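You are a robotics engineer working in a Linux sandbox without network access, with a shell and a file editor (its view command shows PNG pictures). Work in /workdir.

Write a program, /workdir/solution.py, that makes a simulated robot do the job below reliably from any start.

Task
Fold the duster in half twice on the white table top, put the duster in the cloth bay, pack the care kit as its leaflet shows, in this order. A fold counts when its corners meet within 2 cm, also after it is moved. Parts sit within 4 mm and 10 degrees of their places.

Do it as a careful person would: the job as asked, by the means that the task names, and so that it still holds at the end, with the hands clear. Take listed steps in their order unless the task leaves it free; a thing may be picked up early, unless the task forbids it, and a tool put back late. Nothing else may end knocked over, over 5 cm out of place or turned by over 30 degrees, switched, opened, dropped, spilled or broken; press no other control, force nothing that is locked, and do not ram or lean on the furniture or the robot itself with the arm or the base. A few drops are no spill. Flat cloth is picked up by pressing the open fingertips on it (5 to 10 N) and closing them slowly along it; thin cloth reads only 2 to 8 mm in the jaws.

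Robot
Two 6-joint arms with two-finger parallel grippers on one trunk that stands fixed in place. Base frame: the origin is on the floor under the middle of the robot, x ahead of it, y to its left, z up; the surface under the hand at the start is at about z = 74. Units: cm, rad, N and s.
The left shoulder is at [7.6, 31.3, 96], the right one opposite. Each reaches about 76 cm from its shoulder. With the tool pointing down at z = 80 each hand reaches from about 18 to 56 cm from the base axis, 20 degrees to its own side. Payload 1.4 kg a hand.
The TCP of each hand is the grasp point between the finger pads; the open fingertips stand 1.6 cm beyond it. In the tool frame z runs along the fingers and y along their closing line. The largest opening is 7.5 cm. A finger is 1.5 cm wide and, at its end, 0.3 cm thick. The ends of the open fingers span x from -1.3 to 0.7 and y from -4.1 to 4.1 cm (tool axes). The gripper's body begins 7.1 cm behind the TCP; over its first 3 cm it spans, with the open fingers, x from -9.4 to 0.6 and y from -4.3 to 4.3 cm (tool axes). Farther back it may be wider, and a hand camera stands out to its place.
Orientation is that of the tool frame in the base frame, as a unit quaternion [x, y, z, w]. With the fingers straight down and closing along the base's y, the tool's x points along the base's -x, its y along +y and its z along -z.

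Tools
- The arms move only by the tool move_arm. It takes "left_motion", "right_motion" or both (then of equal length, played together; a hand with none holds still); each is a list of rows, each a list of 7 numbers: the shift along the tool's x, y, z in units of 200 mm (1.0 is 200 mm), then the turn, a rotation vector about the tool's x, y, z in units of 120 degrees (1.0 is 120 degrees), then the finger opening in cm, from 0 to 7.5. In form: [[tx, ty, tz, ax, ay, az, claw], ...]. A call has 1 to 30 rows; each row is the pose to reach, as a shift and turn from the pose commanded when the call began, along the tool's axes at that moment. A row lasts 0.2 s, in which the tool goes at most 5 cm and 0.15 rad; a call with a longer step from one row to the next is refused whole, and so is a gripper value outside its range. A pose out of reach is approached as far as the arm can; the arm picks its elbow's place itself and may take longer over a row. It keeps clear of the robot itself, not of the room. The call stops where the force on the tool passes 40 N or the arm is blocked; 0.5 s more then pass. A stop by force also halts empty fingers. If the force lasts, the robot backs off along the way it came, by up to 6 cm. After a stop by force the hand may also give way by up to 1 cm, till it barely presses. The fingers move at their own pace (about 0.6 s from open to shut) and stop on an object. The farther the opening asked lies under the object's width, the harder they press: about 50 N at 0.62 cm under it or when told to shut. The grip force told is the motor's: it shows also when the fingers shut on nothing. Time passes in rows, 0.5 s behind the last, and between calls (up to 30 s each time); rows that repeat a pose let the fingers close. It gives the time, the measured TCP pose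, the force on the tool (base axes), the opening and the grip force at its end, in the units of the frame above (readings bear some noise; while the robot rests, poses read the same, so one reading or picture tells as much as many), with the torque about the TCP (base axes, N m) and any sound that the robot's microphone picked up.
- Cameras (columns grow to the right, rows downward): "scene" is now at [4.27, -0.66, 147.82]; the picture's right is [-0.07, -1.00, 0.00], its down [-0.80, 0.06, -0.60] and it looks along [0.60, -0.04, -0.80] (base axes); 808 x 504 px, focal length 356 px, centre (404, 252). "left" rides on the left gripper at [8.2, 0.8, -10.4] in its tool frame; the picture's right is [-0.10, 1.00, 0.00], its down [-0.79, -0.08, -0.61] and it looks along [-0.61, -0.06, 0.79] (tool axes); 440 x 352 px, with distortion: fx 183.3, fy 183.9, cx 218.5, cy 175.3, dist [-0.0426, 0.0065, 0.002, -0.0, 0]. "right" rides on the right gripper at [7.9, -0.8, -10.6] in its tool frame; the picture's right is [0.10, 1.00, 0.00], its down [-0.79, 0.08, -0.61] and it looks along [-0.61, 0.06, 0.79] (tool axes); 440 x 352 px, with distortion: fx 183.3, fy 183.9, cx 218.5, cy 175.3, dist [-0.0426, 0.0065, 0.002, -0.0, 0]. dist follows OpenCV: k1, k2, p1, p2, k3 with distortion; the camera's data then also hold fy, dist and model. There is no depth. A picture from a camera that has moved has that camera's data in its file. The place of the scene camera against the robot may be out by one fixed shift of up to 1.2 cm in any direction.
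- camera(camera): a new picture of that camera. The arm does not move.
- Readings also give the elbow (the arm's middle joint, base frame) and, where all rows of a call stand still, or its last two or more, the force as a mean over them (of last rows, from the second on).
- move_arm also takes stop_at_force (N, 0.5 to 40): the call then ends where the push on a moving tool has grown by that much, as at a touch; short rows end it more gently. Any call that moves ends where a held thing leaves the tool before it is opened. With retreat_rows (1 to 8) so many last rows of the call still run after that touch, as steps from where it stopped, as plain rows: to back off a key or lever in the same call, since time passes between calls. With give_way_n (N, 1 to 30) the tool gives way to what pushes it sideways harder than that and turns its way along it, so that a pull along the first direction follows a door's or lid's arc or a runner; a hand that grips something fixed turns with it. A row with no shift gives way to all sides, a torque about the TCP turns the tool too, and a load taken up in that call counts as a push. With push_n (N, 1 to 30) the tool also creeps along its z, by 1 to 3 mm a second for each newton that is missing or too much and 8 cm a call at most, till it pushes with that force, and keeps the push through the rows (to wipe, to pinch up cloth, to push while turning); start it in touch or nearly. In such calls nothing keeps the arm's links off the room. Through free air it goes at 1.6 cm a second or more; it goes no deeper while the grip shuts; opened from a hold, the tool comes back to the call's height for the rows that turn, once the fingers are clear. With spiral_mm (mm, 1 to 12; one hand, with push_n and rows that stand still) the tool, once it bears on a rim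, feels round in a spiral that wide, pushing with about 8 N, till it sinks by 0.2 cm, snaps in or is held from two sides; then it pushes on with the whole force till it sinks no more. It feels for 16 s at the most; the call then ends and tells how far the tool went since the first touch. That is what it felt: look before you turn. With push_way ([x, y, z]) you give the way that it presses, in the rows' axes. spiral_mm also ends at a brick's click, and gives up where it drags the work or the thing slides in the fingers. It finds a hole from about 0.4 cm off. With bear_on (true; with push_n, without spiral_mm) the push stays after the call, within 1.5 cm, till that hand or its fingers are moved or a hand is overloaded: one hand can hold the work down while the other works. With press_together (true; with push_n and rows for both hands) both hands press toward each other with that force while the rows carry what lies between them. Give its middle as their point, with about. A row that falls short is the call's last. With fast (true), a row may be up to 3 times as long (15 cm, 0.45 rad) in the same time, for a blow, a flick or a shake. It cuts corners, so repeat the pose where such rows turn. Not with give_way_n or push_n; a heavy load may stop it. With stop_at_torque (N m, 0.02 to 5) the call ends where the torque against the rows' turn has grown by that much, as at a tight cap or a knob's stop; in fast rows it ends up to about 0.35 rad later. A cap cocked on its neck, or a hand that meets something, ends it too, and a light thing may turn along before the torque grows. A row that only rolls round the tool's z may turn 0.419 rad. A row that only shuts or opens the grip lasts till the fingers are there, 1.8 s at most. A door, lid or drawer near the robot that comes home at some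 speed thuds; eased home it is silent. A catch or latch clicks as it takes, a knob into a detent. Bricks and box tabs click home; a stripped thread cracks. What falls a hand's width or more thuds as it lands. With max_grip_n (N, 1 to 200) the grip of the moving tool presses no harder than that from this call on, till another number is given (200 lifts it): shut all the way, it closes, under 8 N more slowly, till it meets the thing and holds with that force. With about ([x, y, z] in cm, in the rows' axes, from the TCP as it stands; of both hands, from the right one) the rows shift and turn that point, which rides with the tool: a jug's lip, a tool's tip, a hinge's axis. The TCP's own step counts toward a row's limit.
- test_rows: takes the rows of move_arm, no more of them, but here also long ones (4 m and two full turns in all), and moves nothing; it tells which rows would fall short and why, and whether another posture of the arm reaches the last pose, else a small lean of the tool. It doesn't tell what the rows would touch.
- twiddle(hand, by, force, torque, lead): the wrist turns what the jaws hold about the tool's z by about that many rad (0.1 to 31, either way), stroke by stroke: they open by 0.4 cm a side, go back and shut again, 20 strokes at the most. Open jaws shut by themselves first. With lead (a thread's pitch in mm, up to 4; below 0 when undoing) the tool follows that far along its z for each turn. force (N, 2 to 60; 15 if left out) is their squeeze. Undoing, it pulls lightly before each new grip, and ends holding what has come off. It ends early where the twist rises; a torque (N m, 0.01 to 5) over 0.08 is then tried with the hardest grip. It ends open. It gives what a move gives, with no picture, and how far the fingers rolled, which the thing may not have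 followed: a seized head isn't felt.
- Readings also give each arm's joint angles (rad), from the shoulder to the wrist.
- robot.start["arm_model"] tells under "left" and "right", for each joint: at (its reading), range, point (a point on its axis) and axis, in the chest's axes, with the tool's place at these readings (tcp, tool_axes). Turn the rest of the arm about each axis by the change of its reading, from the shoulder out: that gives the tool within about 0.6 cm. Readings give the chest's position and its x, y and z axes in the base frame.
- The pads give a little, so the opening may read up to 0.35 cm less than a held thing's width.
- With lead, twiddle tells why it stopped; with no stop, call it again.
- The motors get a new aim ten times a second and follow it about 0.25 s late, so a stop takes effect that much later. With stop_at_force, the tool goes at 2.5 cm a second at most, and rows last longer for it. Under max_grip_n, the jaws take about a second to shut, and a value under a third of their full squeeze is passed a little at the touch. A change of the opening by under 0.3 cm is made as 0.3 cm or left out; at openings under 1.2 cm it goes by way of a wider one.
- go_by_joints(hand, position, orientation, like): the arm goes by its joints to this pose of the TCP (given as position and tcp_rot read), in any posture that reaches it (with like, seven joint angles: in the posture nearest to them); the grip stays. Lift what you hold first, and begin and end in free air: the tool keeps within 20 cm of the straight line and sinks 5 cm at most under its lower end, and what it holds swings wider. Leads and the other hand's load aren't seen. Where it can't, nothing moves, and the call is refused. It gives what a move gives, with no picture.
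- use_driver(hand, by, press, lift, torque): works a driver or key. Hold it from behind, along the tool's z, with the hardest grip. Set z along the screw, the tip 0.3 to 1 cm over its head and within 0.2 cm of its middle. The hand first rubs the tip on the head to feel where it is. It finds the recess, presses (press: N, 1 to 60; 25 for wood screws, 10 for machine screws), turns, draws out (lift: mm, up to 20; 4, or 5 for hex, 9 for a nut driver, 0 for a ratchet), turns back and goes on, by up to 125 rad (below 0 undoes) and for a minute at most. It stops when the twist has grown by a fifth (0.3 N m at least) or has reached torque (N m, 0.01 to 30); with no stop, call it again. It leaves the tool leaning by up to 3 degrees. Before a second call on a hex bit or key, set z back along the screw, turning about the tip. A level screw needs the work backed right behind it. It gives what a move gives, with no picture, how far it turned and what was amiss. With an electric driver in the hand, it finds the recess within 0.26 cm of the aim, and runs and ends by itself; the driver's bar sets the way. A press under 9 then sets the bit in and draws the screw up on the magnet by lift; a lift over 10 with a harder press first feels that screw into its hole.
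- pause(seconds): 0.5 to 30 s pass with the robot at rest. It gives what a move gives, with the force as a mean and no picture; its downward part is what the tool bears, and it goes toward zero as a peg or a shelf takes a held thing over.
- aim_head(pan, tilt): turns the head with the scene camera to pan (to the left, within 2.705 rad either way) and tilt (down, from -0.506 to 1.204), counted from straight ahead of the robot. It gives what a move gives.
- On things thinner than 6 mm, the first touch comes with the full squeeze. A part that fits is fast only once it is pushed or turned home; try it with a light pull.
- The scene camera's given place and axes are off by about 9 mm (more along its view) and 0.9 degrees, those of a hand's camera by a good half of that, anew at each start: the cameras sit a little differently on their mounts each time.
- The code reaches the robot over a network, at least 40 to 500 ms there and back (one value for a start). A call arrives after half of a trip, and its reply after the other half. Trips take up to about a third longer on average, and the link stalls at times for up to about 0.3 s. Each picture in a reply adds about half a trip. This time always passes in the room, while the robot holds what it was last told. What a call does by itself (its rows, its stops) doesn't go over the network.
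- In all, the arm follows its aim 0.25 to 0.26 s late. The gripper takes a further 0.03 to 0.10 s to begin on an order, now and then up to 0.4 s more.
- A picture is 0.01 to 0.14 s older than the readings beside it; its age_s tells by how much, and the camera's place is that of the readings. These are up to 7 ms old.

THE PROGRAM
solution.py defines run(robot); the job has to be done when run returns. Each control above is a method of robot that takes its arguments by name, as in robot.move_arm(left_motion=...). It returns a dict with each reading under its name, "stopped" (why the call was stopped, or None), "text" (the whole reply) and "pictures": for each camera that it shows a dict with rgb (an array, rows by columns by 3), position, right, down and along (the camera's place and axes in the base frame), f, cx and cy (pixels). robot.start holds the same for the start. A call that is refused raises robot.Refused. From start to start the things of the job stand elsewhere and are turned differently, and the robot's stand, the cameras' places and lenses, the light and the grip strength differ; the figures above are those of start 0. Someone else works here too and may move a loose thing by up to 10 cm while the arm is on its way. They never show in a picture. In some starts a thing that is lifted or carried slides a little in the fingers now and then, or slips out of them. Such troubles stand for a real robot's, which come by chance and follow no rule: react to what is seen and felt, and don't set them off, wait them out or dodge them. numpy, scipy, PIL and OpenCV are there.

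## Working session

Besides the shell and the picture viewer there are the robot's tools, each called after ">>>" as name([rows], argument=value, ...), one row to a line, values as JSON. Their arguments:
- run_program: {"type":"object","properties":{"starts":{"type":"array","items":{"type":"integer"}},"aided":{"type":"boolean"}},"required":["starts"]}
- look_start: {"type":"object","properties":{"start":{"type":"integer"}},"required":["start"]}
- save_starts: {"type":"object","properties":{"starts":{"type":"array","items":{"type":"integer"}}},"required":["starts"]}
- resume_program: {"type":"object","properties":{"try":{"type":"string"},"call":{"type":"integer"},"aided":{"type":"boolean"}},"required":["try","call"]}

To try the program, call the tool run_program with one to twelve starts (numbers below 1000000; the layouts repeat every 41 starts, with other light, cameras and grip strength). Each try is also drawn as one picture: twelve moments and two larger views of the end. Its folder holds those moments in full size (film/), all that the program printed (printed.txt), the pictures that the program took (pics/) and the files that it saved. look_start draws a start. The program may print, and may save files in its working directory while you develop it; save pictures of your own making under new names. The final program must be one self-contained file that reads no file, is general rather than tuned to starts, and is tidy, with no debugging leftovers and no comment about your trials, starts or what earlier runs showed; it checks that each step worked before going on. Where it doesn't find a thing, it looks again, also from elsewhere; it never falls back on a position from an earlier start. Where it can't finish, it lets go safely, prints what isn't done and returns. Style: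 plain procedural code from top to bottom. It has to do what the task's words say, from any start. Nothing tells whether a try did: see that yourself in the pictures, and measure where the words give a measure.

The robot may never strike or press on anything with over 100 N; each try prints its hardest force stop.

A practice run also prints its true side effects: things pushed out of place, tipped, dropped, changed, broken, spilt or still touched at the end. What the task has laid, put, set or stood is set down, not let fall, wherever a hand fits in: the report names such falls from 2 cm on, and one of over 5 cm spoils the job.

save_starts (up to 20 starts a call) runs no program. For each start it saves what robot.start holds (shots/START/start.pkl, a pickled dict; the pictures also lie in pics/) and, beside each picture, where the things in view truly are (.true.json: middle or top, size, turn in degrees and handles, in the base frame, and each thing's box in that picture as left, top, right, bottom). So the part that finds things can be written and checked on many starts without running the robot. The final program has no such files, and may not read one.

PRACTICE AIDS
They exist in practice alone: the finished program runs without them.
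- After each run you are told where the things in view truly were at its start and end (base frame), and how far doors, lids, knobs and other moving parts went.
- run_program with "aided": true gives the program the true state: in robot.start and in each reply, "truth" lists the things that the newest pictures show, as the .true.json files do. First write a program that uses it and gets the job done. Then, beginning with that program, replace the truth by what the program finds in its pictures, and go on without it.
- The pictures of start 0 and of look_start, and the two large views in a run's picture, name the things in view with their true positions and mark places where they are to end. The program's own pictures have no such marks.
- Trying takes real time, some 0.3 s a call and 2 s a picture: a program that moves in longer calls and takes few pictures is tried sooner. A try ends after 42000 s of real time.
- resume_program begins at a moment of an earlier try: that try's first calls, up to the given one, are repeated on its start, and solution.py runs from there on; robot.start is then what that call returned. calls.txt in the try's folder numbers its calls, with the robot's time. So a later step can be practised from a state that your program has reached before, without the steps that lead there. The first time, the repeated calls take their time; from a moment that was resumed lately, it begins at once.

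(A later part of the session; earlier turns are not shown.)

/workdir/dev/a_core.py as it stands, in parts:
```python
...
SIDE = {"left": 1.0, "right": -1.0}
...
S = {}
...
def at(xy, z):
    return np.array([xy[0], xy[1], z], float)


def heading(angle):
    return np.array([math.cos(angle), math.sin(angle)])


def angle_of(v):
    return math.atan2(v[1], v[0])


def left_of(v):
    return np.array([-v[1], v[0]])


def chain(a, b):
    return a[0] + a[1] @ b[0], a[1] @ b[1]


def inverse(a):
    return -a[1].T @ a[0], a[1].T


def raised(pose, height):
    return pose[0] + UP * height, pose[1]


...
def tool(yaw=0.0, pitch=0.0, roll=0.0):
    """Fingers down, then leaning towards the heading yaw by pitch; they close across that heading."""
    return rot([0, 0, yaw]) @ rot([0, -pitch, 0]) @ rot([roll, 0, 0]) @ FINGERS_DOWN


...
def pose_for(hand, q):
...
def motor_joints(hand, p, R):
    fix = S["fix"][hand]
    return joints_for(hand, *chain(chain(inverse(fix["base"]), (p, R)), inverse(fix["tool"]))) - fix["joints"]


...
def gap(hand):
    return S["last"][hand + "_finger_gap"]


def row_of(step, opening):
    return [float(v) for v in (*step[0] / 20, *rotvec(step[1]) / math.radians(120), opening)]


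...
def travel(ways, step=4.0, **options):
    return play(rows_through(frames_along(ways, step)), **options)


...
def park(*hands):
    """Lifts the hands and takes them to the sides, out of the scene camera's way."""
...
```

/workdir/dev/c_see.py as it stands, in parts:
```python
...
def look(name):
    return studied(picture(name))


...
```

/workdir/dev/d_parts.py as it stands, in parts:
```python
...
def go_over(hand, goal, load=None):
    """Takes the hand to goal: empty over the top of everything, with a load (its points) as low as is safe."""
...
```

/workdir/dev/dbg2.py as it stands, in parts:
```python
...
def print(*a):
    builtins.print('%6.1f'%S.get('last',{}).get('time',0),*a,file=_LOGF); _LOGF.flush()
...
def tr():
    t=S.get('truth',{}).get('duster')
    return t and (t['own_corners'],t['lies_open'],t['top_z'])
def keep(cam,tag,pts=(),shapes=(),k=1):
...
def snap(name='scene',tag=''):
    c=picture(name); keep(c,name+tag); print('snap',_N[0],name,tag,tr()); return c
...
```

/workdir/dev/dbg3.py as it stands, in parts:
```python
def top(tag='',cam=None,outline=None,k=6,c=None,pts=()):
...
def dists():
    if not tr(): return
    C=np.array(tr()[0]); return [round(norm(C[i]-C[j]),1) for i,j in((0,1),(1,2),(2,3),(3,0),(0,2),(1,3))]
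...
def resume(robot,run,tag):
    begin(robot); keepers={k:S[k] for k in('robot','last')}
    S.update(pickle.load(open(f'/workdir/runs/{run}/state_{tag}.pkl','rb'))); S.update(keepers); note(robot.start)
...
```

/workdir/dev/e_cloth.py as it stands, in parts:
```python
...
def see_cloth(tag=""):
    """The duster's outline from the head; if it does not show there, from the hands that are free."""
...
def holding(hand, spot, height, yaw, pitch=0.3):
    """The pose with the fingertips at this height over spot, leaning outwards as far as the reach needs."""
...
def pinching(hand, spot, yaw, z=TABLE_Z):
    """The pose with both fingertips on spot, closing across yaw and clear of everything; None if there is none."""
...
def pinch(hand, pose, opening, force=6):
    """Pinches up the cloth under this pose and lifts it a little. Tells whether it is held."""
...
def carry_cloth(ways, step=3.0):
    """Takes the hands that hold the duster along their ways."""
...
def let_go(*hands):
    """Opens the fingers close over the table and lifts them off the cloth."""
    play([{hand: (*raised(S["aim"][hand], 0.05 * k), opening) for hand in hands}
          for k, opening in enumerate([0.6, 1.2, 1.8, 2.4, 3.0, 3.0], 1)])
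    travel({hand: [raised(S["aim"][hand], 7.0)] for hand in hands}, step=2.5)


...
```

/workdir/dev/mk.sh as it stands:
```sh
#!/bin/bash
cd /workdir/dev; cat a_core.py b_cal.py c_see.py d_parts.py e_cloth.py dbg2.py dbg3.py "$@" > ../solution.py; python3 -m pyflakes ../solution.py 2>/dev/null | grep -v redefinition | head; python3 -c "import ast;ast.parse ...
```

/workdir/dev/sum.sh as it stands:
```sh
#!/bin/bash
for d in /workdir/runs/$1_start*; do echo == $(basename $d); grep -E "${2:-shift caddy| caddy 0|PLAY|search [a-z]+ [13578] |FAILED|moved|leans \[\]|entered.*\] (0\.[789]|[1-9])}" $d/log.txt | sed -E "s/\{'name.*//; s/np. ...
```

View /tmp/m.png

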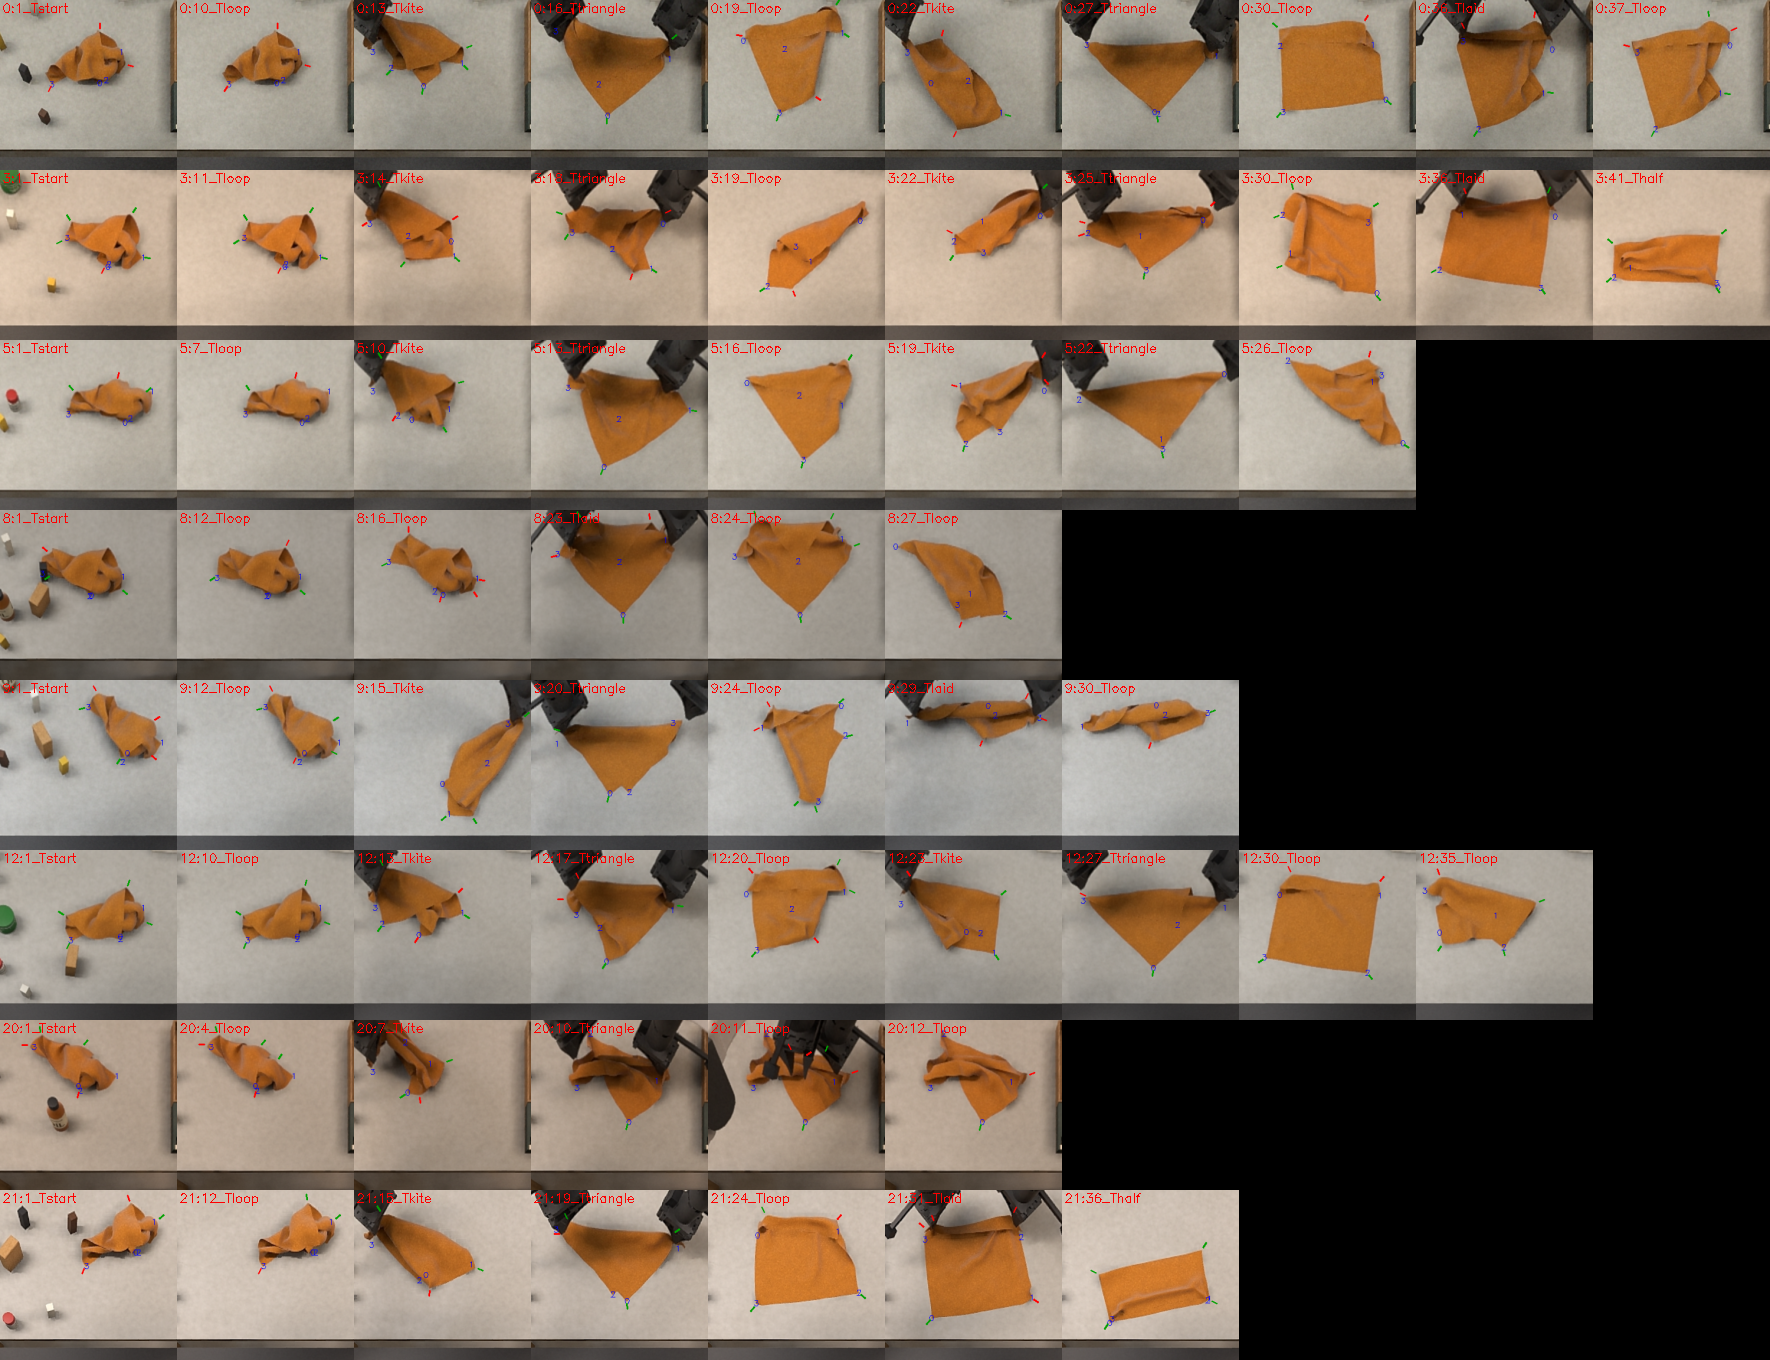

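```bash
cd /workdir && nproc; python3 -c "import mujoco" ; which gcc cc g++; tail -n 32 runs/026_start21/calls.txt | cut -c1-150; grep -h "asked" runs/026_start*/log.txt | awk '{print $NF}' | sort | uniq -c
cat > dev/g1.py <<'EOF'

def rect_of(outline):
    (x, y), (w, h), a = cv2.minAreaRect(np.float32(outline))
    a = math.radians(a) + (0 if w > h else math.pi / 2)
    along = heading(a); along = along * np.sign(along[1])
    return np.array([x, y]), along, max(w, h), min(w, h)

def side_look(hand, target, tag):
    travel({hand: [(at(target[:2] + [-2, 30 * SIDE[hand]], 92), tool(-1.3 * SIDE[hand], 0.3))]})
    keep(look(hand), tag)

def run(robot):
    resume(robot, '026_start21', 'half')
    outline = see_cloth('half')
    mid, along, length, width = rect_of(outline)
    print('rect', mid, along, length, width)
    hand = 'right'
    ahead = -left_of(along)
    yaw = angle_of(ahead)
    pose = pinching(hand, mid, yaw)
    S['grip'][hand] = 6.0
    go_over(hand, raised(pose, 5.0))
    keep(look(hand), 'before')
    print('held', pinch(hand, pose, 6.0), tr())
    keep(look(hand), 'held')
    carry_cloth({hand: [holding(hand, mid, 9, yaw, 0), holding(hand, mid, 17, yaw, 0)]}, 2.0)
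    keep(look(hand), 'up'); snap('scene', 'up'); print(tr(), dists())
    carry_cloth({hand: [holding(hand, mid, 14, yaw, 0), holding(hand, mid - along * 15, 2.5, yaw, 0), holding(hand, mid - along * 17, 1.2, yaw, 0)]}, 2.0)
    keep(look(hand), 'down'); print(tr(), dists())
    let_go(hand); keep(look(hand), 'free'); park(hand)
    see_cloth('quarter')
EOF
dev/mk.sh g1.py
```

```text
2
273 466.6 s move_arm
274 473.5 s move_arm
275 475.0 s move_arm
276 475.6 s camera
277 476.3 s test_rows
278 476.8 s test_rows
279 477.3 s test_rows
280 477.8 s test_rows
281 478.2 s test_rows
282 483.6 s move_arm
283 484.0 s camera
284 486.1 s move_arm
285 490.3 s move_arm
286 491.7 s move_arm
287 492.2 s camera
288 495.6 s move_arm
289 497.0 s move_arm
290 498.2 s move_arm
291 502.6 s move_arm
292 503.1 s camera
293 504.9 s pause
294 509.5 s move_arm
295 510.0 s camera
296 510.8 s camera
297 513.7 s move_arm
298 515.2 s move_arm
299 515.7 s camera
300 516.5 s camera
301 517.2 s test_rows
302 523.5 s move_arm
303 524.0 s camera
304 525.8 s pause
     21 0.0
      2 0.04
      2 0.07
      2 0.13
      1 0.14
      1 0.15
      4 0.16
      9 0.18
     11 0.2
      1 0.21
      3 0.22
      2 0.23
      1 0.24
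      1 0.25
      1 0.28
      1 0.29
      2 0.3
      1 0.7
      1 0.77
      1 1.25which: no gcc in (/usr/local/sbin:/usr/local/bin:/usr/sbin:/usr/bin:/sbin:/bin)
which: no cc in (/usr/local/sbin:/usr/local/bin:/usr/sbin:/usr/bin:/sbin:/bin)
which: no g++ in (/usr/local/sbin:/usr/local/bin:/usr/sbin:/usr/bin:/sbin:/bin)
```

```bash
cd /tmp && python3 -c "import mujoco; print(mujoco.__version__)"; python3 -c "import numba; print(numba.__version__)" 2>&1 | tail -1
```

```text
3.10.0
ModuleNotFoundError: No module named 'numba'
```

>>> resume_program(try="026_start21", call=304, aided=true)

```text
start 21: the program ran to its end; ended at 566 s after 23 calls; force stops 0; side effects: none; picture: runs/027_start21/film.png
truly, at the start (base frame, cm): duster middle [49.1, -17.2, 76.3], its own corners [[45.2, -20.5, 74.1], [53.9, -25.7, 74.1], [45.2, -21.4, 78.3], [41.5, -6.6, 74.1]], 22% lying open; white table top top [56.0, -17.0, 74.0], turned -90.0 degrees; cloth bay top [49.5, -49.5, 74.4], turned -90.0 degrees; worktop oil bottle middle [71.4, 22.9, 79.6], turned 135.0 degrees; green beeswax tin middle [40.9, 23.1, 76.3], turned 171.0 degrees; touch up pot middle [25.3, 14.3, 76.9], turned -159.0 degrees; cork block middle [42.9, 14.0, 77.7], turned 141.0 degrees; brown filler stick middle [51.7, -2.6, 77.0], turned 117.0 degrees; white filler stick middle [28.0, 3.3, 77.0], turned -165.0 degrees; black filler stick middle [53.1, 10.6, 77.0], turned 133.0 degrees; yellow filler stick middle [47.5, 21.4, 77.0], turned -62.0 degrees; folded shorts middle [41.0, 63.8, 76.4], turned -89.0 degrees; folded shorts middle [40.4, 62.9, 74.8], turned -91.0 degrees; care kit caddy middle [43.1, -49.5, 75.7], turned -90.0 degrees
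truly, at the end (base frame, cm): duster middle [39.2, -17.3, 75.3], its own corners [[39.8, -4.1, 74.1], [37.8, -17.5, 74.1], [29.4, -15.5, 74.1], [28.8, -15.0, 74.1]], 32% lying open; white table top top [56.0, -17.0, 74.0], turned -90.0 degrees; cloth bay top [49.5, -49.5, 74.4], turned -90.0 degrees; worktop oil bottle middle [71.4, 22.9, 79.6], turned 135.0 degrees; green beeswax tin middle [40.9, 23.1, 76.3], turned 171.0 degrees; touch up pot middle [32.8, 30.6, 75.6], turned 171.0 degrees; cork block middle [51.2, 33.7, 77.7], turned -176.0 degrees; brown filler stick middle [33.0, 19.2, 77.0], turned 159.0 degrees; white filler stick middle [41.1, 35.3, 77.0], turned -82.0 degrees; black filler stick middle [27.2, 21.2, 77.0], turned 158.0 degrees; yellow filler stick middle [47.5, 21.4, 77.0], turned -62.0 degrees; care kit caddy middle [43.1, -49.5, 75.7], turned -90.0 degrees; folded shorts middle [41.0, 63.8, 76.4], turned -89.0 degrees; folded shorts middle [40.4, 62.9, 74.8], turned -91.0 degrees
```

```bash
cd /workdir; cat runs/027_start21/log.txt | cut -c1-230; python3 dev/tops.py 027 . 300
```

```text
 525.8 top 1 half ([[25.5, 4.3, 74.1], [32.3, -23.8, 74.3], [31.8, -23.3, 75.0], [26.5, 3.6, 74.2]], 0.5, 75.9) area 419 [28.9, 1.0, 27.4, 1.2, 28.3, 28.0]
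 525.8 rect [35.73 -8.25] [-0.21  0.98] 29.81316566467285 14.769383430480957
 541.1    PLAY stopped in row 17 (right hand): the held thing left the tool; the commanded pose is now the measured one []
 544.2 pinch right p [36.03 -7.99 75.95] aim [36.03 -7.99 75.95] F [-1.4, -0.5, 7.2] T [0.01, -0.03, 0.06] gap 0.18 31.3 None
 545.7    asked [35.73 -8.25 74.  ] now [35.78 -8.07 76.54] gap 0.18
 545.7 held True ([[25.5, 4.3, 74.1], [32.3, -23.8, 74.3], [31.8, -23.3, 75.0], [26.5, 3.6, 74.2]], 0.5, 75.9)
 549.1 snap 5 scene up ([[34.4, 0.0, 74.1], [37.1, -15.6, 74.8], [29.1, -9.1, 77.2], [29.5, -7.6, 77.3]], 0.16, 92.3)
 549.1 ([[34.4, 0.0, 74.1], [37.1, -15.6, 74.8], [29.1, -9.1, 77.2], [29.5, -7.6, 77.3]], 0.16, 92.3) [15.8, 10.6, 1.6, 9.6, 11.0, 11.3]
 554.5 ([[39.8, -4.2, 74.1], [37.8, -17.5, 74.1], [29.5, -15.5, 74.1], [28.9, -15.0, 74.1]], 0.31, 77.8) [13.4, 8.5, 0.8, 15.3, 15.3, 9.2]
 565.2 top 8 quarter ([[39.8, -4.1, 74.1], [37.8, -17.5, 74.1], [29.4, -15.5, 74.1], [28.8, -15.0, 74.1]], 0.32, 77.9) area 286 [13.5, 8.6, 0.8, 15.5, 15.4, 9.3]
```

View /tmp/m.png

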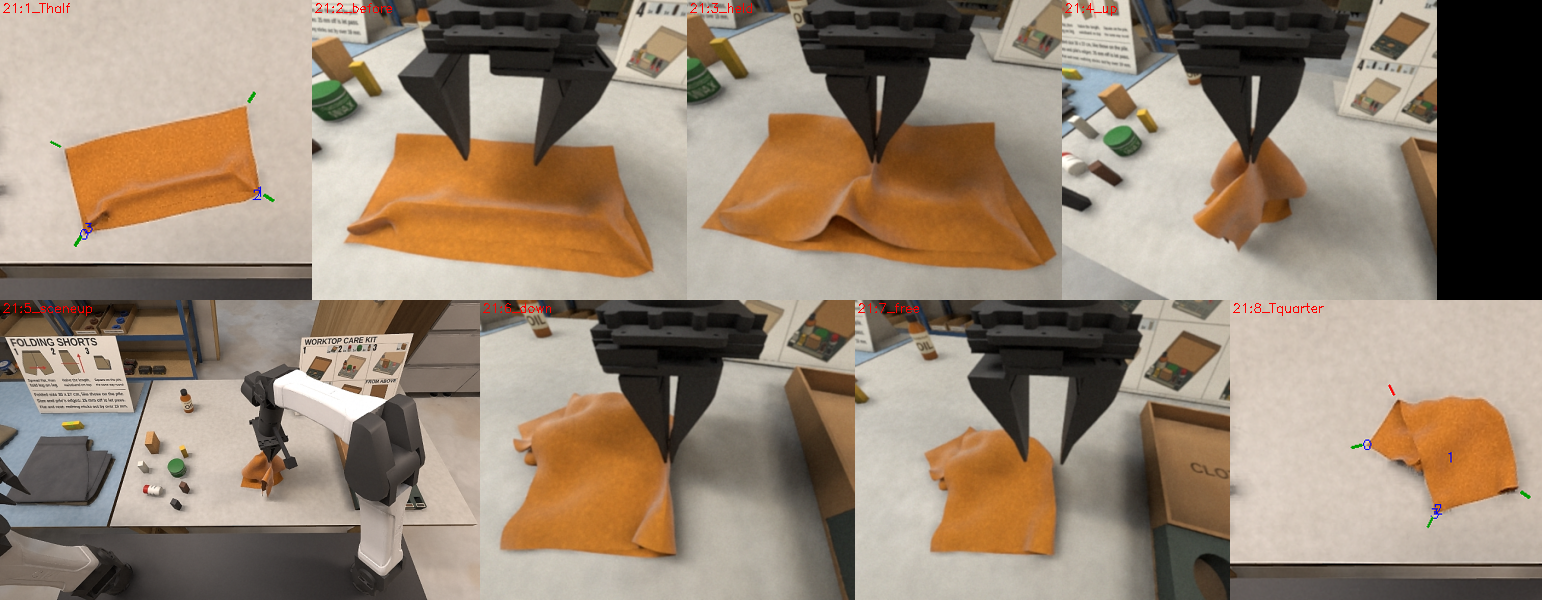

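```bash
cd /workdir
grep -n -B12 -A6 "search pot [0-9]* " runs/026_start21/log.txt | sed -n 1,70p | cut -c1-200 | tail -n 45
cat > dev/g0.py <<'EOF'

def rect_of(outline):
    (x, y), (w, h), a = cv2.minAreaRect(np.float32(outline))
    a = math.radians(a) + (0 if w > h else math.pi / 2)
    along = heading(a); along = along * np.sign(along[1])
    return np.array([x, y]), along, max(w, h), min(w, h)

def watch(hand, tag):
    keep(look(hand), tag); print(tag, tr(), dists(), gap(hand))
EOF
cat > dev/g2.py <<'EOF'

def run(robot):
    resume(robot, '026_start21', 'half')
    outline = see_cloth('half')
    mid, along, length, width = rect_of(outline)
    hand = 'right'
    ahead = -left_of(along)
    yaw = angle_of(ahead)
    end = mid - along * 14.2
    spot = end + along * 2.0
    pose = pinching(hand, spot, yaw)
    S['grip'][hand] = 6.0
    go_over(hand, raised(pose, 5.0))
    watch(hand, 'before')
    print('held', pinch(hand, pose, 6.0), tr())
    watch(hand, 'held')
    H = lambda s, h: holding(hand, end + along * s, h, yaw, 0)
    carry_cloth({hand: [H(2, 7)]}, 2.0); watch(hand, 'up7')
    carry_cloth({hand: [H(3, 18), H(0, 27)]}, 2.0); watch(hand, 'up'); top('up')
    carry_cloth({hand: [H(0, 25), H(22, 6)]}, 2.0); watch(hand, 'laid'); top('laid')
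    carry_cloth({hand: [H(17, 10), H(12, 10), H(5, 5), H(1, 1.5)]}, 2.0); watch(hand, 'down')
    let_go(hand); watch(hand, 'free'); park(hand)
    see_cloth('quarter')
EOF
dev/mk.sh g0.py g2.py
```

```text
1-  57.2 labels [[0.   0.   0.   0.93]
2- [0.   0.   1.54 0.01]
3- [0.   1.68 0.   0.  ]
4- [2.58 0.   0.   0.34]]
5-  57.2 caddy 0.8589304989406704 [ 43.09 -49.24  74.  ] table [ 55.93 -16.88] {'black': -9.15, 'brown': -5.45, 'yellow': 5.45, 'white': 9.15}
6:  57.2 search pot 9 0.57 [25.  14.5 76.9] [25.3, 14.3, 76.9]
7-  57.2 search tin 9 0.71 [40.8 23.2 76.3] [40.9, 23.1, 76.3]
8-  57.2 search bottle 9 0.59 [71.7 23.  79.6] [71.4, 22.9, 79.6]
9-  57.2 search cork 9 0.61 [42.6 14.1 77.8] [42.9, 14.0, 77.7]
10-  57.2 search black 9 0.61 [52.9 10.6 77. ] [53.1, 10.6, 77.0]
11-  57.2 search brown 9 0.62 [51.5 -2.3 77. ] [51.7, -2.6, 77.0]
12-  57.2 search yellow 9 0.53 [47.2 21.5 77. ] [47.5, 21.4, 77.0]
--
14-  57.2 search white 1 0.44 [41.9 18.4 77. ] 0.40 [41.5 11.6 75. ] [28.0, 3.3, 77.0]
15-  77.9 search white 3 0.33 [40.  17.5 77. ] 0.26 [43.9 20.1 75. ] [28.0, 3.3, 77.0]
16-  87.9 search white 5 0.47 [27.8  3.6 77. ] 0.37 [ 25.6 -47.9  74.9] 0.26 [ 30.  -59.9  78. ] [28.0, 3.3, 77.0]
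17-  99.2 search white 3 0.52 [28.   3.6 77. ] 0.25 [27.6  1.7 74.9] [28.0, 3.3, 77.0]
18- 105.8 zone [25. -7.] [ 55.93 -16.88]
19- 105.8 top 1 start ([[45.2, -20.5, 74.1], [53.9, -25.7, 74.1], [45.2, -21.4, 78.3], [41.5, -6.6, 74.1]], 0.22, 79.9) area 173 [10.1, 10.6, 15.8, 14.4, 4.3, 22.8]
20- 105.8 shift left pot pitch 0 cost 0.06 [25.01 14.54 76.9 ] [33.43 33.62 76.9 ]
21- 117.3 look pot 0.69 [ 0.22 -0.08  0.  ] [25.3, 14.3, 76.9]
22- 121.8 look pot 0.65 [ 0.1  -0.02  0.  ] [25.3, 14.3, 76.9]
23- 126.0 gripped left p [25.17 14.51 79.24] aim [25.09 14.63 79.2 ] F [0.3, -0.1, -1.0] T [-0.02, 0.03, -0.01] gap 3.07 57.3 None
24- 126.0 in hand 0.54 [-0.17  0.    2.35] [0. 0. 0.] [0. 0. 0.]
25- 131.0    PLAY stopped in row 14 (left hand): the held thing left the tool; the commanded pose is now the measured one []
26: 134.9 search pot 1 0.28 [31.7 31.4 76.9] 0.50 [32.9 30.9 75.6] [32.8, 30.6, 75.6]
27: 147.7 search pot 3 0.21 [32.  31.6 76.9] 0.51 [32.6 30.6 75.6] [32.8, 30.6, 75.6]
28- 153.2 shift left white pitch 0 cost 0.65 [28.    3.63 77.  ] [41.43 35.62 77.  ]
29- 167.4 look white 0.50 [0.09 0.12 0.  ] [28.0, 3.3, 77.0]
30- 170.9 look white 0.51 [ 0.08 -0.26 -0.  ] [28.0, 3.3, 77.0]
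31- 176.2 gripped left p [28.14  3.56 79.83] aim [28.23  3.58 79.81] F [0.5, -0.1, 0.7] T [0.01, -0.02, 0.03] gap 1.82 56.7 None
32- 176.2 in hand 0.19 [-0.04 -0.    2.86] [0. 0. 0.] [0. 0. 0.]
33- 183.3 in hand 0.28 [-0.04 -0.    2.86] [0. 0. 0.] [0. 0. 0.]
```

>>> resume_program(try="026_start21", call=304, aided=true)

```text
start 21: the program ran to its end; ended at 576 s after 27 calls; force stops 0; side effects: none; picture: runs/028_start21/film.png
truly, at the start (base frame, cm): duster middle [49.1, -17.2, 76.3], its own corners [[45.2, -20.5, 74.1], [53.9, -25.7, 74.1], [45.2, -21.4, 78.3], [41.5, -6.6, 74.1]], 22% lying open; white table top top [56.0, -17.0, 74.0], turned -90.0 degrees; cloth bay top [49.5, -49.5, 74.4], turned -90.0 degrees; worktop oil bottle middle [71.4, 22.9, 79.6], turned 135.0 degrees; green beeswax tin middle [40.9, 23.1, 76.3], turned 171.0 degrees; touch up pot middle [25.3, 14.3, 76.9], turned -159.0 degrees; cork block middle [42.9, 14.0, 77.7], turned 141.0 degrees; brown filler stick middle [51.7, -2.6, 77.0], turned 117.0 degrees; white filler stick middle [28.0, 3.3, 77.0], turned -165.0 degrees; black filler stick middle [53.1, 10.6, 77.0], turned 133.0 degrees; yellow filler stick middle [47.5, 21.4, 77.0], turned -62.0 degrees; folded shorts middle [41.0, 63.8, 76.4], turned -89.0 degrees; folded shorts middle [40.4, 62.9, 74.8], turned -91.0 degrees; care kit caddy middle [43.1, -49.5, 75.7], turned -90.0 degrees
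truly, at the end (base frame, cm): duster middle [37.8, -17.0, 74.8], its own corners [[33.0, -22.0, 74.1], [34.2, -24.7, 74.5], [32.9, -25.1, 74.6], [36.1, -20.7, 74.1]], 24% lying open; white table top top [56.0, -17.0, 74.0], turned -90.0 degrees; cloth bay top [49.5, -49.5, 74.4], turned -90.0 degrees; worktop oil bottle middle [71.4, 22.9, 79.6], turned 135.0 degrees; green beeswax tin middle [40.9, 23.1, 76.3], turned 171.0 degrees; touch up pot middle [32.8, 30.6, 75.6], turned 171.0 degrees; cork block middle [51.2, 33.7, 77.7], turned -176.0 degrees; brown filler stick middle [33.0, 19.2, 77.0], turned 159.0 degrees; white filler stick middle [41.1, 35.3, 77.0], turned -82.0 degrees; black filler stick middle [27.2, 21.2, 77.0], turned 158.0 degrees; yellow filler stick middle [47.5, 21.4, 77.0], turned -62.0 degrees; care kit caddy middle [43.1, -49.5, 75.7], turned -90.0 degrees; folded shorts middle [41.0, 63.8, 76.4], turned -89.0 degrees; folded shorts middle [40.4, 62.9, 74.8], turned -91.0 degrees
```

```bash
cd /workdir; cat runs/028_start21/log.txt | cut -c1-230; python3 dev/tops.py 028 . 300
```

```text
 525.8 top 1 half ([[25.5, 4.3, 74.1], [32.3, -23.8, 74.3], [31.8, -23.3, 75.0], [26.5, 3.6, 74.2]], 0.5, 75.9) area 419 [28.9, 1.0, 27.4, 1.2, 28.3, 28.0]
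 533.3 before ([[25.5, 4.3, 74.1], [32.3, -23.8, 74.3], [31.8, -23.3, 75.0], [26.5, 3.6, 74.2]], 0.5, 75.9) [28.9, 1.0, 27.4, 1.2, 28.3, 28.0] 5.95
 545.8 pinch right p [ 38.47 -19.52  75.85] aim [ 38.47 -19.52  75.85] F [-0.5, -0.7, 8.1] T [0.06, 0.06, 0.0] gap 0.74 6.1 None
 547.7    asked [ 38.27 -20.19  74.  ] now [ 37.9  -19.78  76.56] gap 0.32
 547.7 held True ([[25.5, 4.3, 74.1], [32.3, -23.8, 74.3], [31.8, -23.3, 75.0], [26.5, 3.6, 74.2]], 0.5, 75.9)
 547.7 held ([[25.9, 3.5, 74.1], [32.9, -23.8, 76.6], [32.2, -23.4, 79.5], [26.8, 2.8, 74.2]], 0.46, 79.5) [28.3, 3.0, 27.3, 1.1, 28.2, 27.4] 0.32
 550.0 up7 ([[26.2, 1.3, 74.1], [33.6, -24.1, 81.2], [32.5, -24.3, 82.0], [27.2, 0.7, 74.2]], 0.43, 82.5) [27.4, 1.4, 26.7, 1.2, 27.5, 26.6] 0.32
 554.0 up ([[36.1, -21.7, 74.1], [33.4, -25.6, 100.4], [32.3, -25.6, 100.9], [35.9, -21.7, 74.1]], 0.08, 103.0) [26.7, 1.2, 27.3, 0.2, 27.3, 26.7] 0.32
 554.0 top 6 up ([[36.0, -21.7, 74.1], [33.5, -25.7, 100.4], [32.4, -25.6, 101.0], [35.8, -21.7, 74.1]], 0.08, 103.0) area False [26.7, 1.3, 27.4, 0.2, 27.4, 26.7]
 559.6 laid ([[34.6, -19.8, 74.1], [29.3, -5.0, 81.0], [28.3, -5.0, 81.8], [36.5, -20.3, 74.1]], 0.36, 81.9) [17.2, 1.3, 19.0, 2.0, 17.8, 18.3] 0.32
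 559.6 top 8 laid ([[34.6, -19.8, 74.1], [29.3, -5.0, 81.0], [28.3, -5.0, 81.8], [36.5, -20.3, 74.1]], 0.36, 81.9) area False [17.2, 1.3, 19.0, 2.0, 17.8, 18.3]
 565.0 down ([[33.0, -22.1, 74.1], [34.4, -24.6, 74.5], [32.6, -24.8, 77.1], [36.1, -20.7, 74.1]], 0.24, 77.7) [2.9, 3.2, 6.2, 3.4, 4.1, 4.3] 0.32
 569.5 free ([[33.0, -22.0, 74.1], [34.2, -24.7, 74.5], [32.9, -25.1, 74.6], [36.1, -20.7, 74.1]], 0.24, 77.4) [3.0, 1.4, 5.5, 3.4, 3.1, 4.4] 3.01
 574.6 top 11 quarter ([[33.0, -22.0, 74.1], [34.2, -24.7, 74.5], [32.9, -25.1, 74.6], [36.1, -20.7, 74.1]], 0.24, 77.4) area 201 [3.0, 1.4, 5.5, 3.4, 3.1, 4.4]
```

View /tmp/m.png

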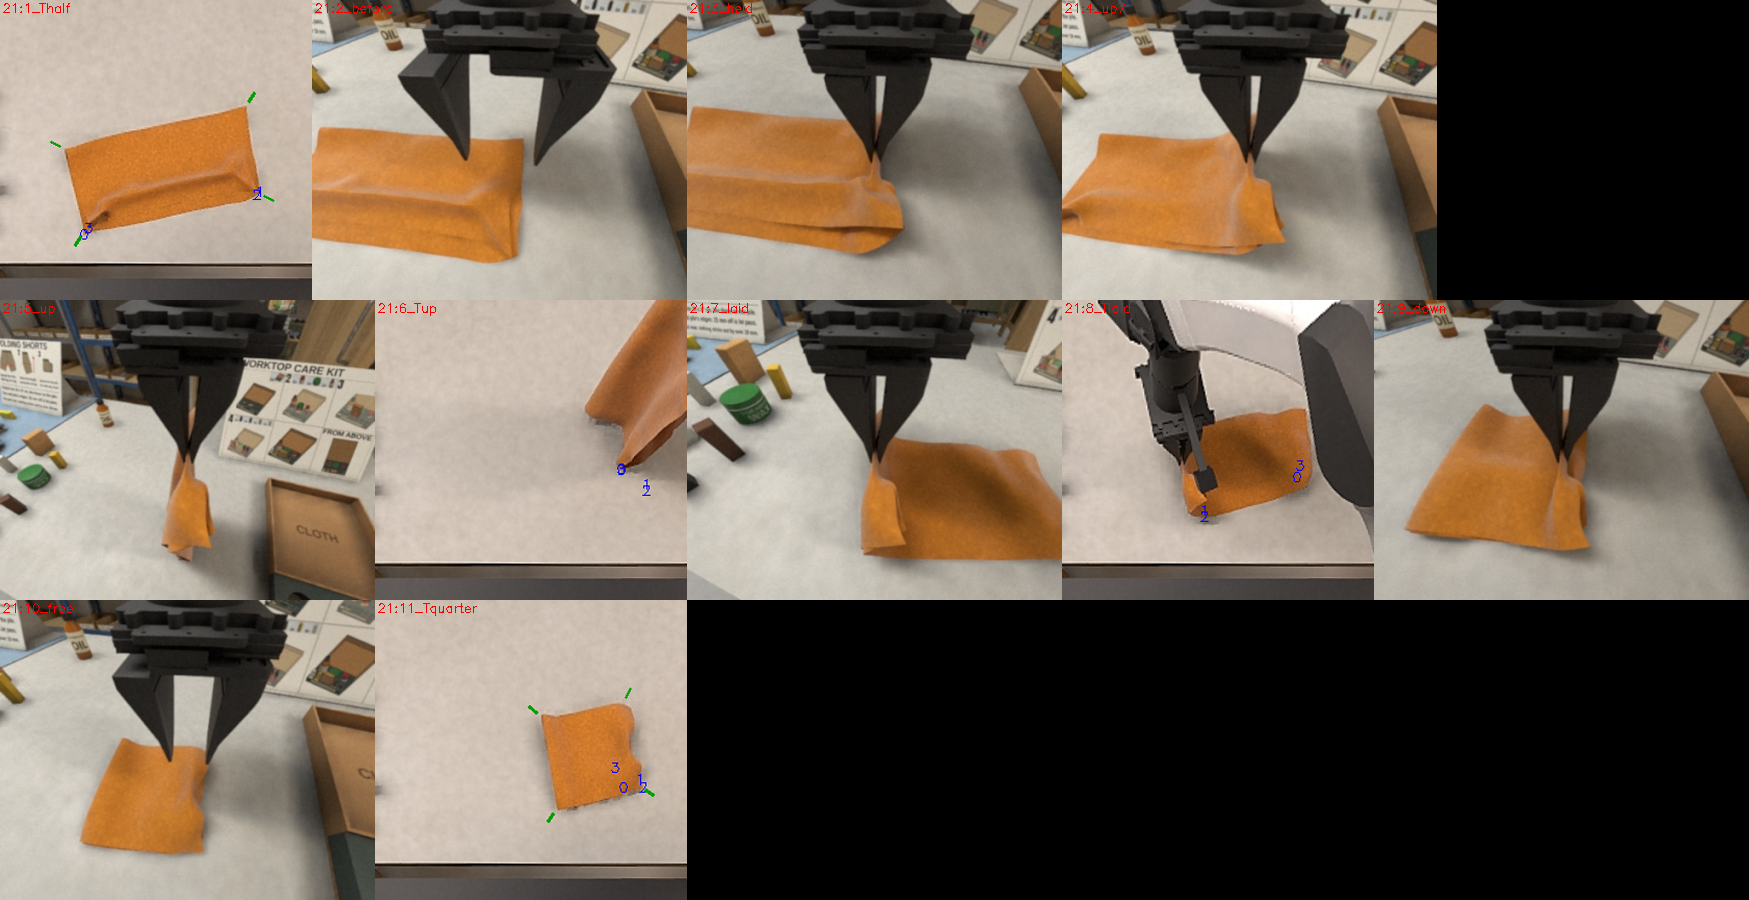

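```bash
cd /workdir
cat > dev/g3.py <<'EOF'

def run(robot):
    resume(robot, '026_start21', 'half')
    for x, h in ((21, 27), (23, 27), (26, 2), (50, 2), (58, 2)):
      for yaw in (0.4, 0.8, 1.1, 1.57):
        for pitch in (0.0, 0.3, 0.5, 0.7):
            if x not in (23, 50) and pitch in (0.0, 0.7): continue
            spans = list(range(34, 7, -2))
            m = {}
            for hand, side in SIDE.items():
                poses = [holding(hand, np.array([x, -7 + side * s / 2]), h + (k == 0) * 3, -side * yaw, pitch) for k, s in enumerate(spans)]
                m[hand + '_motion'] = [row_of(chain(inverse(S["sent"][hand]), pose_for(hand, motor_joints(hand, *p))), 0) for p in poses]
            t = robot.test_rows(**m)['text']
            out = []
            for l in t.split('\n'):
                s = re.search(r"fall short: row ([\d, ]+)", l)
                if s: out.append((l[:6], [spans[int(r) - 1] for r in re.findall(r"\d+", s.group(1))][:3], sorted(set(re.findall(r"meet the ([a-z' ]+)|(reach)", l)))))
            print(x, h, yaw, pitch, out)
    print(t)
EOF
dev/mk.sh g0.py g3.py
```

```text
(no output)
```

>>> resume_program(try="026_start21", call=304, aided=true)

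```text
start 21: the program ran to its end; ended at 555 s after 56 calls; force stops 0; side effects: none; picture: runs/029_start21/film.png
truly, at the start (base frame, cm): duster middle [49.1, -17.2, 76.3], its own corners [[45.2, -20.5, 74.1], [53.9, -25.7, 74.1], [45.2, -21.4, 78.3], [41.5, -6.6, 74.1]], 22% lying open; white table top top [56.0, -17.0, 74.0], turned -90.0 degrees; cloth bay top [49.5, -49.5, 74.4], turned -90.0 degrees; worktop oil bottle middle [71.4, 22.9, 79.6], turned 135.0 degrees; green beeswax tin middle [40.9, 23.1, 76.3], turned 171.0 degrees; touch up pot middle [25.3, 14.3, 76.9], turned -159.0 degrees; cork block middle [42.9, 14.0, 77.7], turned 141.0 degrees; brown filler stick middle [51.7, -2.6, 77.0], turned 117.0 degrees; white filler stick middle [28.0, 3.3, 77.0], turned -165.0 degrees; black filler stick middle [53.1, 10.6, 77.0], turned 133.0 degrees; yellow filler stick middle [47.5, 21.4, 77.0], turned -62.0 degrees; folded shorts middle [41.0, 63.8, 76.4], turned -89.0 degrees; folded shorts middle [40.4, 62.9, 74.8], turned -91.0 degrees; care kit caddy middle [43.1, -49.5, 75.7], turned -90.0 degrees
truly, at the end (base frame, cm): duster middle [35.4, -8.5, 74.3], its own corners [[25.5, 4.3, 74.1], [32.3, -23.8, 74.3], [31.8, -23.3, 75.0], [26.5, 3.6, 74.2]], 50% lying open; white table top top [56.0, -17.0, 74.0], turned -90.0 degrees; cloth bay top [49.5, -49.5, 74.4], turned -90.0 degrees; worktop oil bottle middle [71.4, 22.9, 79.6], turned 135.0 degrees; green beeswax tin middle [40.9, 23.1, 76.3], turned 171.0 degrees; touch up pot middle [32.8, 30.6, 75.6], turned 171.0 degrees; cork block middle [51.2, 33.7, 77.7], turned -176.0 degrees; brown filler stick middle [33.0, 19.2, 77.0], turned 159.0 degrees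; white filler stick middle [41.1, 35.3, 77.0], turned -82.0 degrees; black filler stick middle [27.2, 21.2, 77.0], turned 158.0 degrees; yellow filler stick middle [47.5, 21.4, 77.0], turned -62.0 degrees; care kit caddy middle [43.1, -49.5, 75.7], turned -90.0 degrees; folded shorts middle [41.0, 63.8, 76.4], turned -89.0 degrees; folded shorts middle [40.4, 62.9, 74.8], turned -91.0 degrees
```

```bash
cd /workdir; cat runs/029_start21/log.txt | sed -E "s/[('\")]//g" | cut -c8-330
```

```text
21 27 0.4 0.3 [left h, [12, 10], [, reach, other arm, ], right , [14, 12], [, reach, other arm, ]]
21 27 0.4 0.5 [left h, [12, 10, 8], [, reach, other arm, ], right , [10, 8], [, reach, other arm, ]]
21 27 0.8 0.3 [left h, [14, 12, 10], [, reach, other arm, ], right , [12, 10], [, reach, other arm, ]]
21 27 0.8 0.5 []
21 27 1.1 0.3 []
21 27 1.1 0.5 []
21 27 1.57 0.3 []
21 27 1.57 0.5 [right , [34, 32], [, reach]]
23 27 0.4 0.0 [left h, [14, 12, 10], [, reach, other arm, ], right , [12, 10], [, reach, other arm, ]]
23 27 0.4 0.3 [left h, [14, 12, 10], [, reach, other arm, ], right , [12, 10], [, reach, other arm, ]]
23 27 0.4 0.5 [left h, [12, 10, 8], [, reach, other arm, ], right , [10, 8], [, reach, other arm, ]]
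23 27 0.4 0.7 []
23 27 0.8 0.0 []
23 27 0.8 0.3 []
23 27 0.8 0.5 [left h, [8], [, reach, other arm, ]]
23 27 0.8 0.7 []
23 27 1.1 0.0 []
23 27 1.1 0.3 []
23 27 1.1 0.5 []
23 27 1.1 0.7 []
23 27 1.57 0.0 []
23 27 1.57 0.3 []
23 27 1.57 0.5 []
23 27 1.57 0.7 [right , [34, 32, 30], [, reach]]
26 2 0.4 0.3 [left h, [34, 32, 30], [, reach, robots body, ], right , [32, 30, 28], [, reach, robots body, ]]
26 2 0.4 0.5 [left h, [34, 32, 30], [, reach, robots body, ], right , [34, 32, 30], [, reach, robots body, ]]
26 2 0.8 0.3 [left h, [34, 32, 30], [, reach, robots body, ]]
26 2 0.8 0.5 [left h, [34, 32, 30], [, reach, robots body, ], right , [32, 30, 28], [, reach, robots body, ]]
26 2 1.1 0.3 []
26 2 1.1 0.5 [left h, [34, 32, 30], [, reach, robots body, ]]
26 2 1.57 0.3 [left h, [10, 8], [, reach, other arm, ], right , [12, 10], [, reach, other arm, ]]
26 2 1.57 0.5 []
50 2 0.4 0.0 [left h, [12, 10, 8], [, reach, other arm, ], right , [10, 8], [, reach, other arm, ]]
50 2 0.4 0.3 []
50 2 0.4 0.5 [right , [8], [, reach, other arm, ]]
50 2 0.4 0.7 []
50 2 0.8 0.0 []
50 2 0.8 0.3 [left h, [8], [, reach, other arm, ], right , [10, 8], [, reach, other arm, ]]
50 2 0.8 0.5 []
50 2 0.8 0.7 []
50 2 1.1 0.0 [left h, [18, 16, 14], [, reach, other arm, ], right , [16, 14], [, reach, other arm, ]]
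50 2 1.1 0.3 [left h, [8], [, reach, other arm, ], right , [10, 8], [, reach, other arm, ]]
50 2 1.1 0.5 []
50 2 1.1 0.7 []
50 2 1.57 0.0 [left h, [20, 18, 16], [, reach, other arm, ], right , [18, 16], [, reach, other arm, ]]
50 2 1.57 0.3 [left h, [10, 8], [, reach, other arm, ], right , [8], [, reach, other arm, ]]
50 2 1.57 0.5 []
50 2 1.57 0.7 []
58 2 0.4 0.3 []
58 2 0.4 0.5 []
58 2 0.8 0.3 []
58 2 0.8 0.5 []
58 2 1.1 0.3 []
58 2 1.1 0.5 []
58 2 1.57 0.3 []
58 2 1.57 0.5 []
every row is in reach
```

```bash
cd /workdir && for s in 0 3 5 8 9 12 20; do echo == $s; grep -n -B3 "other arm" runs/026_start$s/log.txt | grep -v "^--" | sed -E "s/out of reach, approached as far as the arm can//; s/np.float64//g" | cut -c1-210 | head -n 12; done; sed -n 306,372p dev/d_parts.py
```

```text
== 0
== 3
62- 222.9 stretch 24.1 23.78 0.7 0.18
63- 223.8 stretch 26.6 24.93 0.7 0.18
64- 230.5 top 18 triangle ([[47.5, -19.4, 74.6], [34.7, -16.0, 74.1], [40.3, -5.0, 74.6], [44.9, 6.3, 74.1]], 0.31, 78.9) area 265 [13.3, 12.4, 12.2, 25.8, 16.1, 24.5]
65: 236.4    PLAY None ['left hand : row 25 (row 25: the arm would meet the other arm; short by 4.0 cm and 0.07 rad)']
== 5
== 8
88- 280.6 corner left scene [38.26 -8.06] [1.   0.07] hand [38.28 -8.11] [1.   0.07] 0.18 (0, array([-0.4,  0.2]))
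89- 287.2 pinch left p [40.44 -8.25 75.66] aim [40.44 -8.25 75.66] F [-0.5, 0.3, 8.7] T [0.05, 0.05, 0.02] gap 0.18 59.1 None
90- 288.2    asked [40.57 -7.94 74.  ] now [40.18 -7.69 75.11] gap 0.18
91: 296.4    PLAY None ['right hand : row 3 (row 3: the arm would meet the other arm; short by 1.3 cm and 0.07 rad)']
== 9
== 12
== 20
34- 140.8 stretch 22.0 21.18 0.3 0.25
35- 141.8 stretch 24.5 22.8 0.3 0.25
36- 148.8 top 10 triangle ([[39.5, 2.1, 74.1], [51.1, -5.7, 74.1], [64.5, 12.9, 75.8], [49.1, 16.8, 75.5]], 0.38, 79.3) area 316 [14.0, 23.0, 15.9, 17.6, 27.3, 22.6]
37: 152.4    PLAY None ['left hand : row 12 (row 12: the arm would meet the other arm; short by 0.3 cm and 0.017 rad)']
38- 152.4 LOST 3.36 0.25
39: 153.5    PLAY None ['left hand : row 1 (row 1: the arm would meet the other arm; short by 1.8 cm and 0.052 rad)']
40: 154.4    PLAY None ['left hand : row 1 (row 1: the arm would meet the other arm; short by 1.7 cm and 0.07 rad)']
41: 155.4    PLAY None ['right hand : row 1 (row 1: the arm would meet the other arm; short by 0.7 cm and 0.052 rad)']
42: 158.2    PLAY None ['right hand : row 1 (row 1: the arm would meet the other arm; short by 2.3 cm and 0.0 rad)']
43: 159.2    PLAY None ['right hand : row 1 (row 1: the arm would meet the other arm; short by 3.2 cm and 0.0 rad)']
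44: 160.1    PLAY None ['left hand : row 1 (row 1: the arm would meet the other arm; short by 1.7 cm and 0.07 rad)']
45: 161.1    PLAY None ['right hand : row 1 (row 1: the arm would meet the other arm; short by 2.5 cm and 0.017 rad)']
def holds(plan):
    return abs(gap(plan["hand"]) - plan["width"]) < 0.7


def let_go_of(plan, by=1.6):
    """Opens the fingers and lifts them clear of the part."""
    hand = plan["hand"]
    set_grip([hand], [min(plan["width"] + extra, OPEN) for extra in (0.3, by, by)])
    travel({hand: [raised(S["aim"][hand], 4.0 if plan["name"] != "bottle" else 8.0)]}, step=2.0)


def in_hand(plan, view, held):
    """The part's pose in the tool's frame as this picture shows it; it can slide or swing between the pads."""
    shape, down = PARTS[plan["name"]], -view["tool"][1][2] * [1, 0, 1]
    views = [dict(unhidden(view, placed(held[0], view["tool"])), pose=S["fix"][plan["hand"]]["mount"])]
    slides = np.array([down * slide + [x, 0, 0] for x, slide in grid((-0.15, 0.0), (0.15, 1.8), 0.15)])
    best = (float(support(shape, views, held[0][None], held[1], shaded=True)[0]) + 0.08, held)
    for swing in (0.0, -0.06, 0.06, -0.13, 0.13, -0.22, 0.22):
        p, R = chain((TIP / 2, rot([0, swing, 0])), (held[0] - TIP / 2, held[1]))
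        scores = support(shape, views, p + slides, R, shaded=True) - 0.1 * np.linalg.norm(slides, axis=1)
        p, R = fit_pose(shape, views, (p + slides[scores.argmax()], R), [0.06, 0.02, 0.1, 0, 0.02, 0.005], (2, 1.5))
        score = support(shape, views, p[None], R, shaded=True)[0] - 0.12 * norm(p - held[0]) - 0.6 * abs(swing)
        best = max(best, (float(score), (p, R)), key=lambda pair: pair[0])
    print("in hand", "%.2f" % best[0], held[0], best[1][0] - held[0], np.degrees(rotvec(best[1][1] @ held[1].T)))  # DEV
    return best[1]


def carry(plan, held, goal):
    """Carries the part till it is at the pose goal. Tells whether it is still in the hand."""
    hand, name = plan["hand"], plan["name"]
    S["parts"].pop(name, None)
    load = placed(PARTS[name]["edges"][0][::4], held)
    for _ in range(2):
        if go_over(hand, chain(goal, inverse(held)), load) and holds(plan):
            return True
        if not holds(plan):
            break
    S["lost at"] = S["pose"][hand][0]
    return False


def stand(plan, held):
    """Carries the part to its goal on the table and sets it down."""
    hand, name, goal = plan["hand"], plan["name"], plan["goal"]
    if not carry(plan, held, raised(goal, 2.0)):
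        return False
    held = in_hand(plan, look(hand), held)
    travel({hand: [chain(raised(goal, height), inverse(held)) for height in (1.0, 0.4, 0.0, -0.3)]}, step=1.0)
    st(hand, "stood")  # DEV
    S["parts"][name] = (at(chain(S["pose"][hand], held)[0], goal[0][2]), goal[1])
    let_go_of(plan)
    return True


def shift_part(hand, name, wanted, allowed):
    """Stands the part elsewhere, first moving a part that is in the way. Tells whether there was a way to try."""
    pitches = (-45, -30, -15, 0, 10, 20, 30, 40, 48, 53, 57, 58.5, 63)
    goals = standing_places(name, hand, wanted, allowed)
    plan = plan_move(hand, name, goals, pitches)
    loose = [other for other in S["parts"] if other != name and other not in S["packed"]]
    unhindered = plan or plan_move(hand, name, goals, pitches, loose)
    if plan is None and unhindered:
        cloud, spot = placed(hand_points(OPEN), tool_on(unhindered["start"], unhindered["grasp"])), S["parts"][name][0]
        for other in sorted(loose, key=lambda other: distances(cloud, obstacles()[other]).min())[:3]:
            goals = standing_places(other, hand, S["table"] + [-15, 48], lambda spots: (
                np.linalg.norm(spots[:, None] - cloud[::8, :2], axis=2).min(1) > 8) & (spots[:, 1] > spot[1]))
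            plan = plan or plan_move(hand, other, goals, pitches)
```

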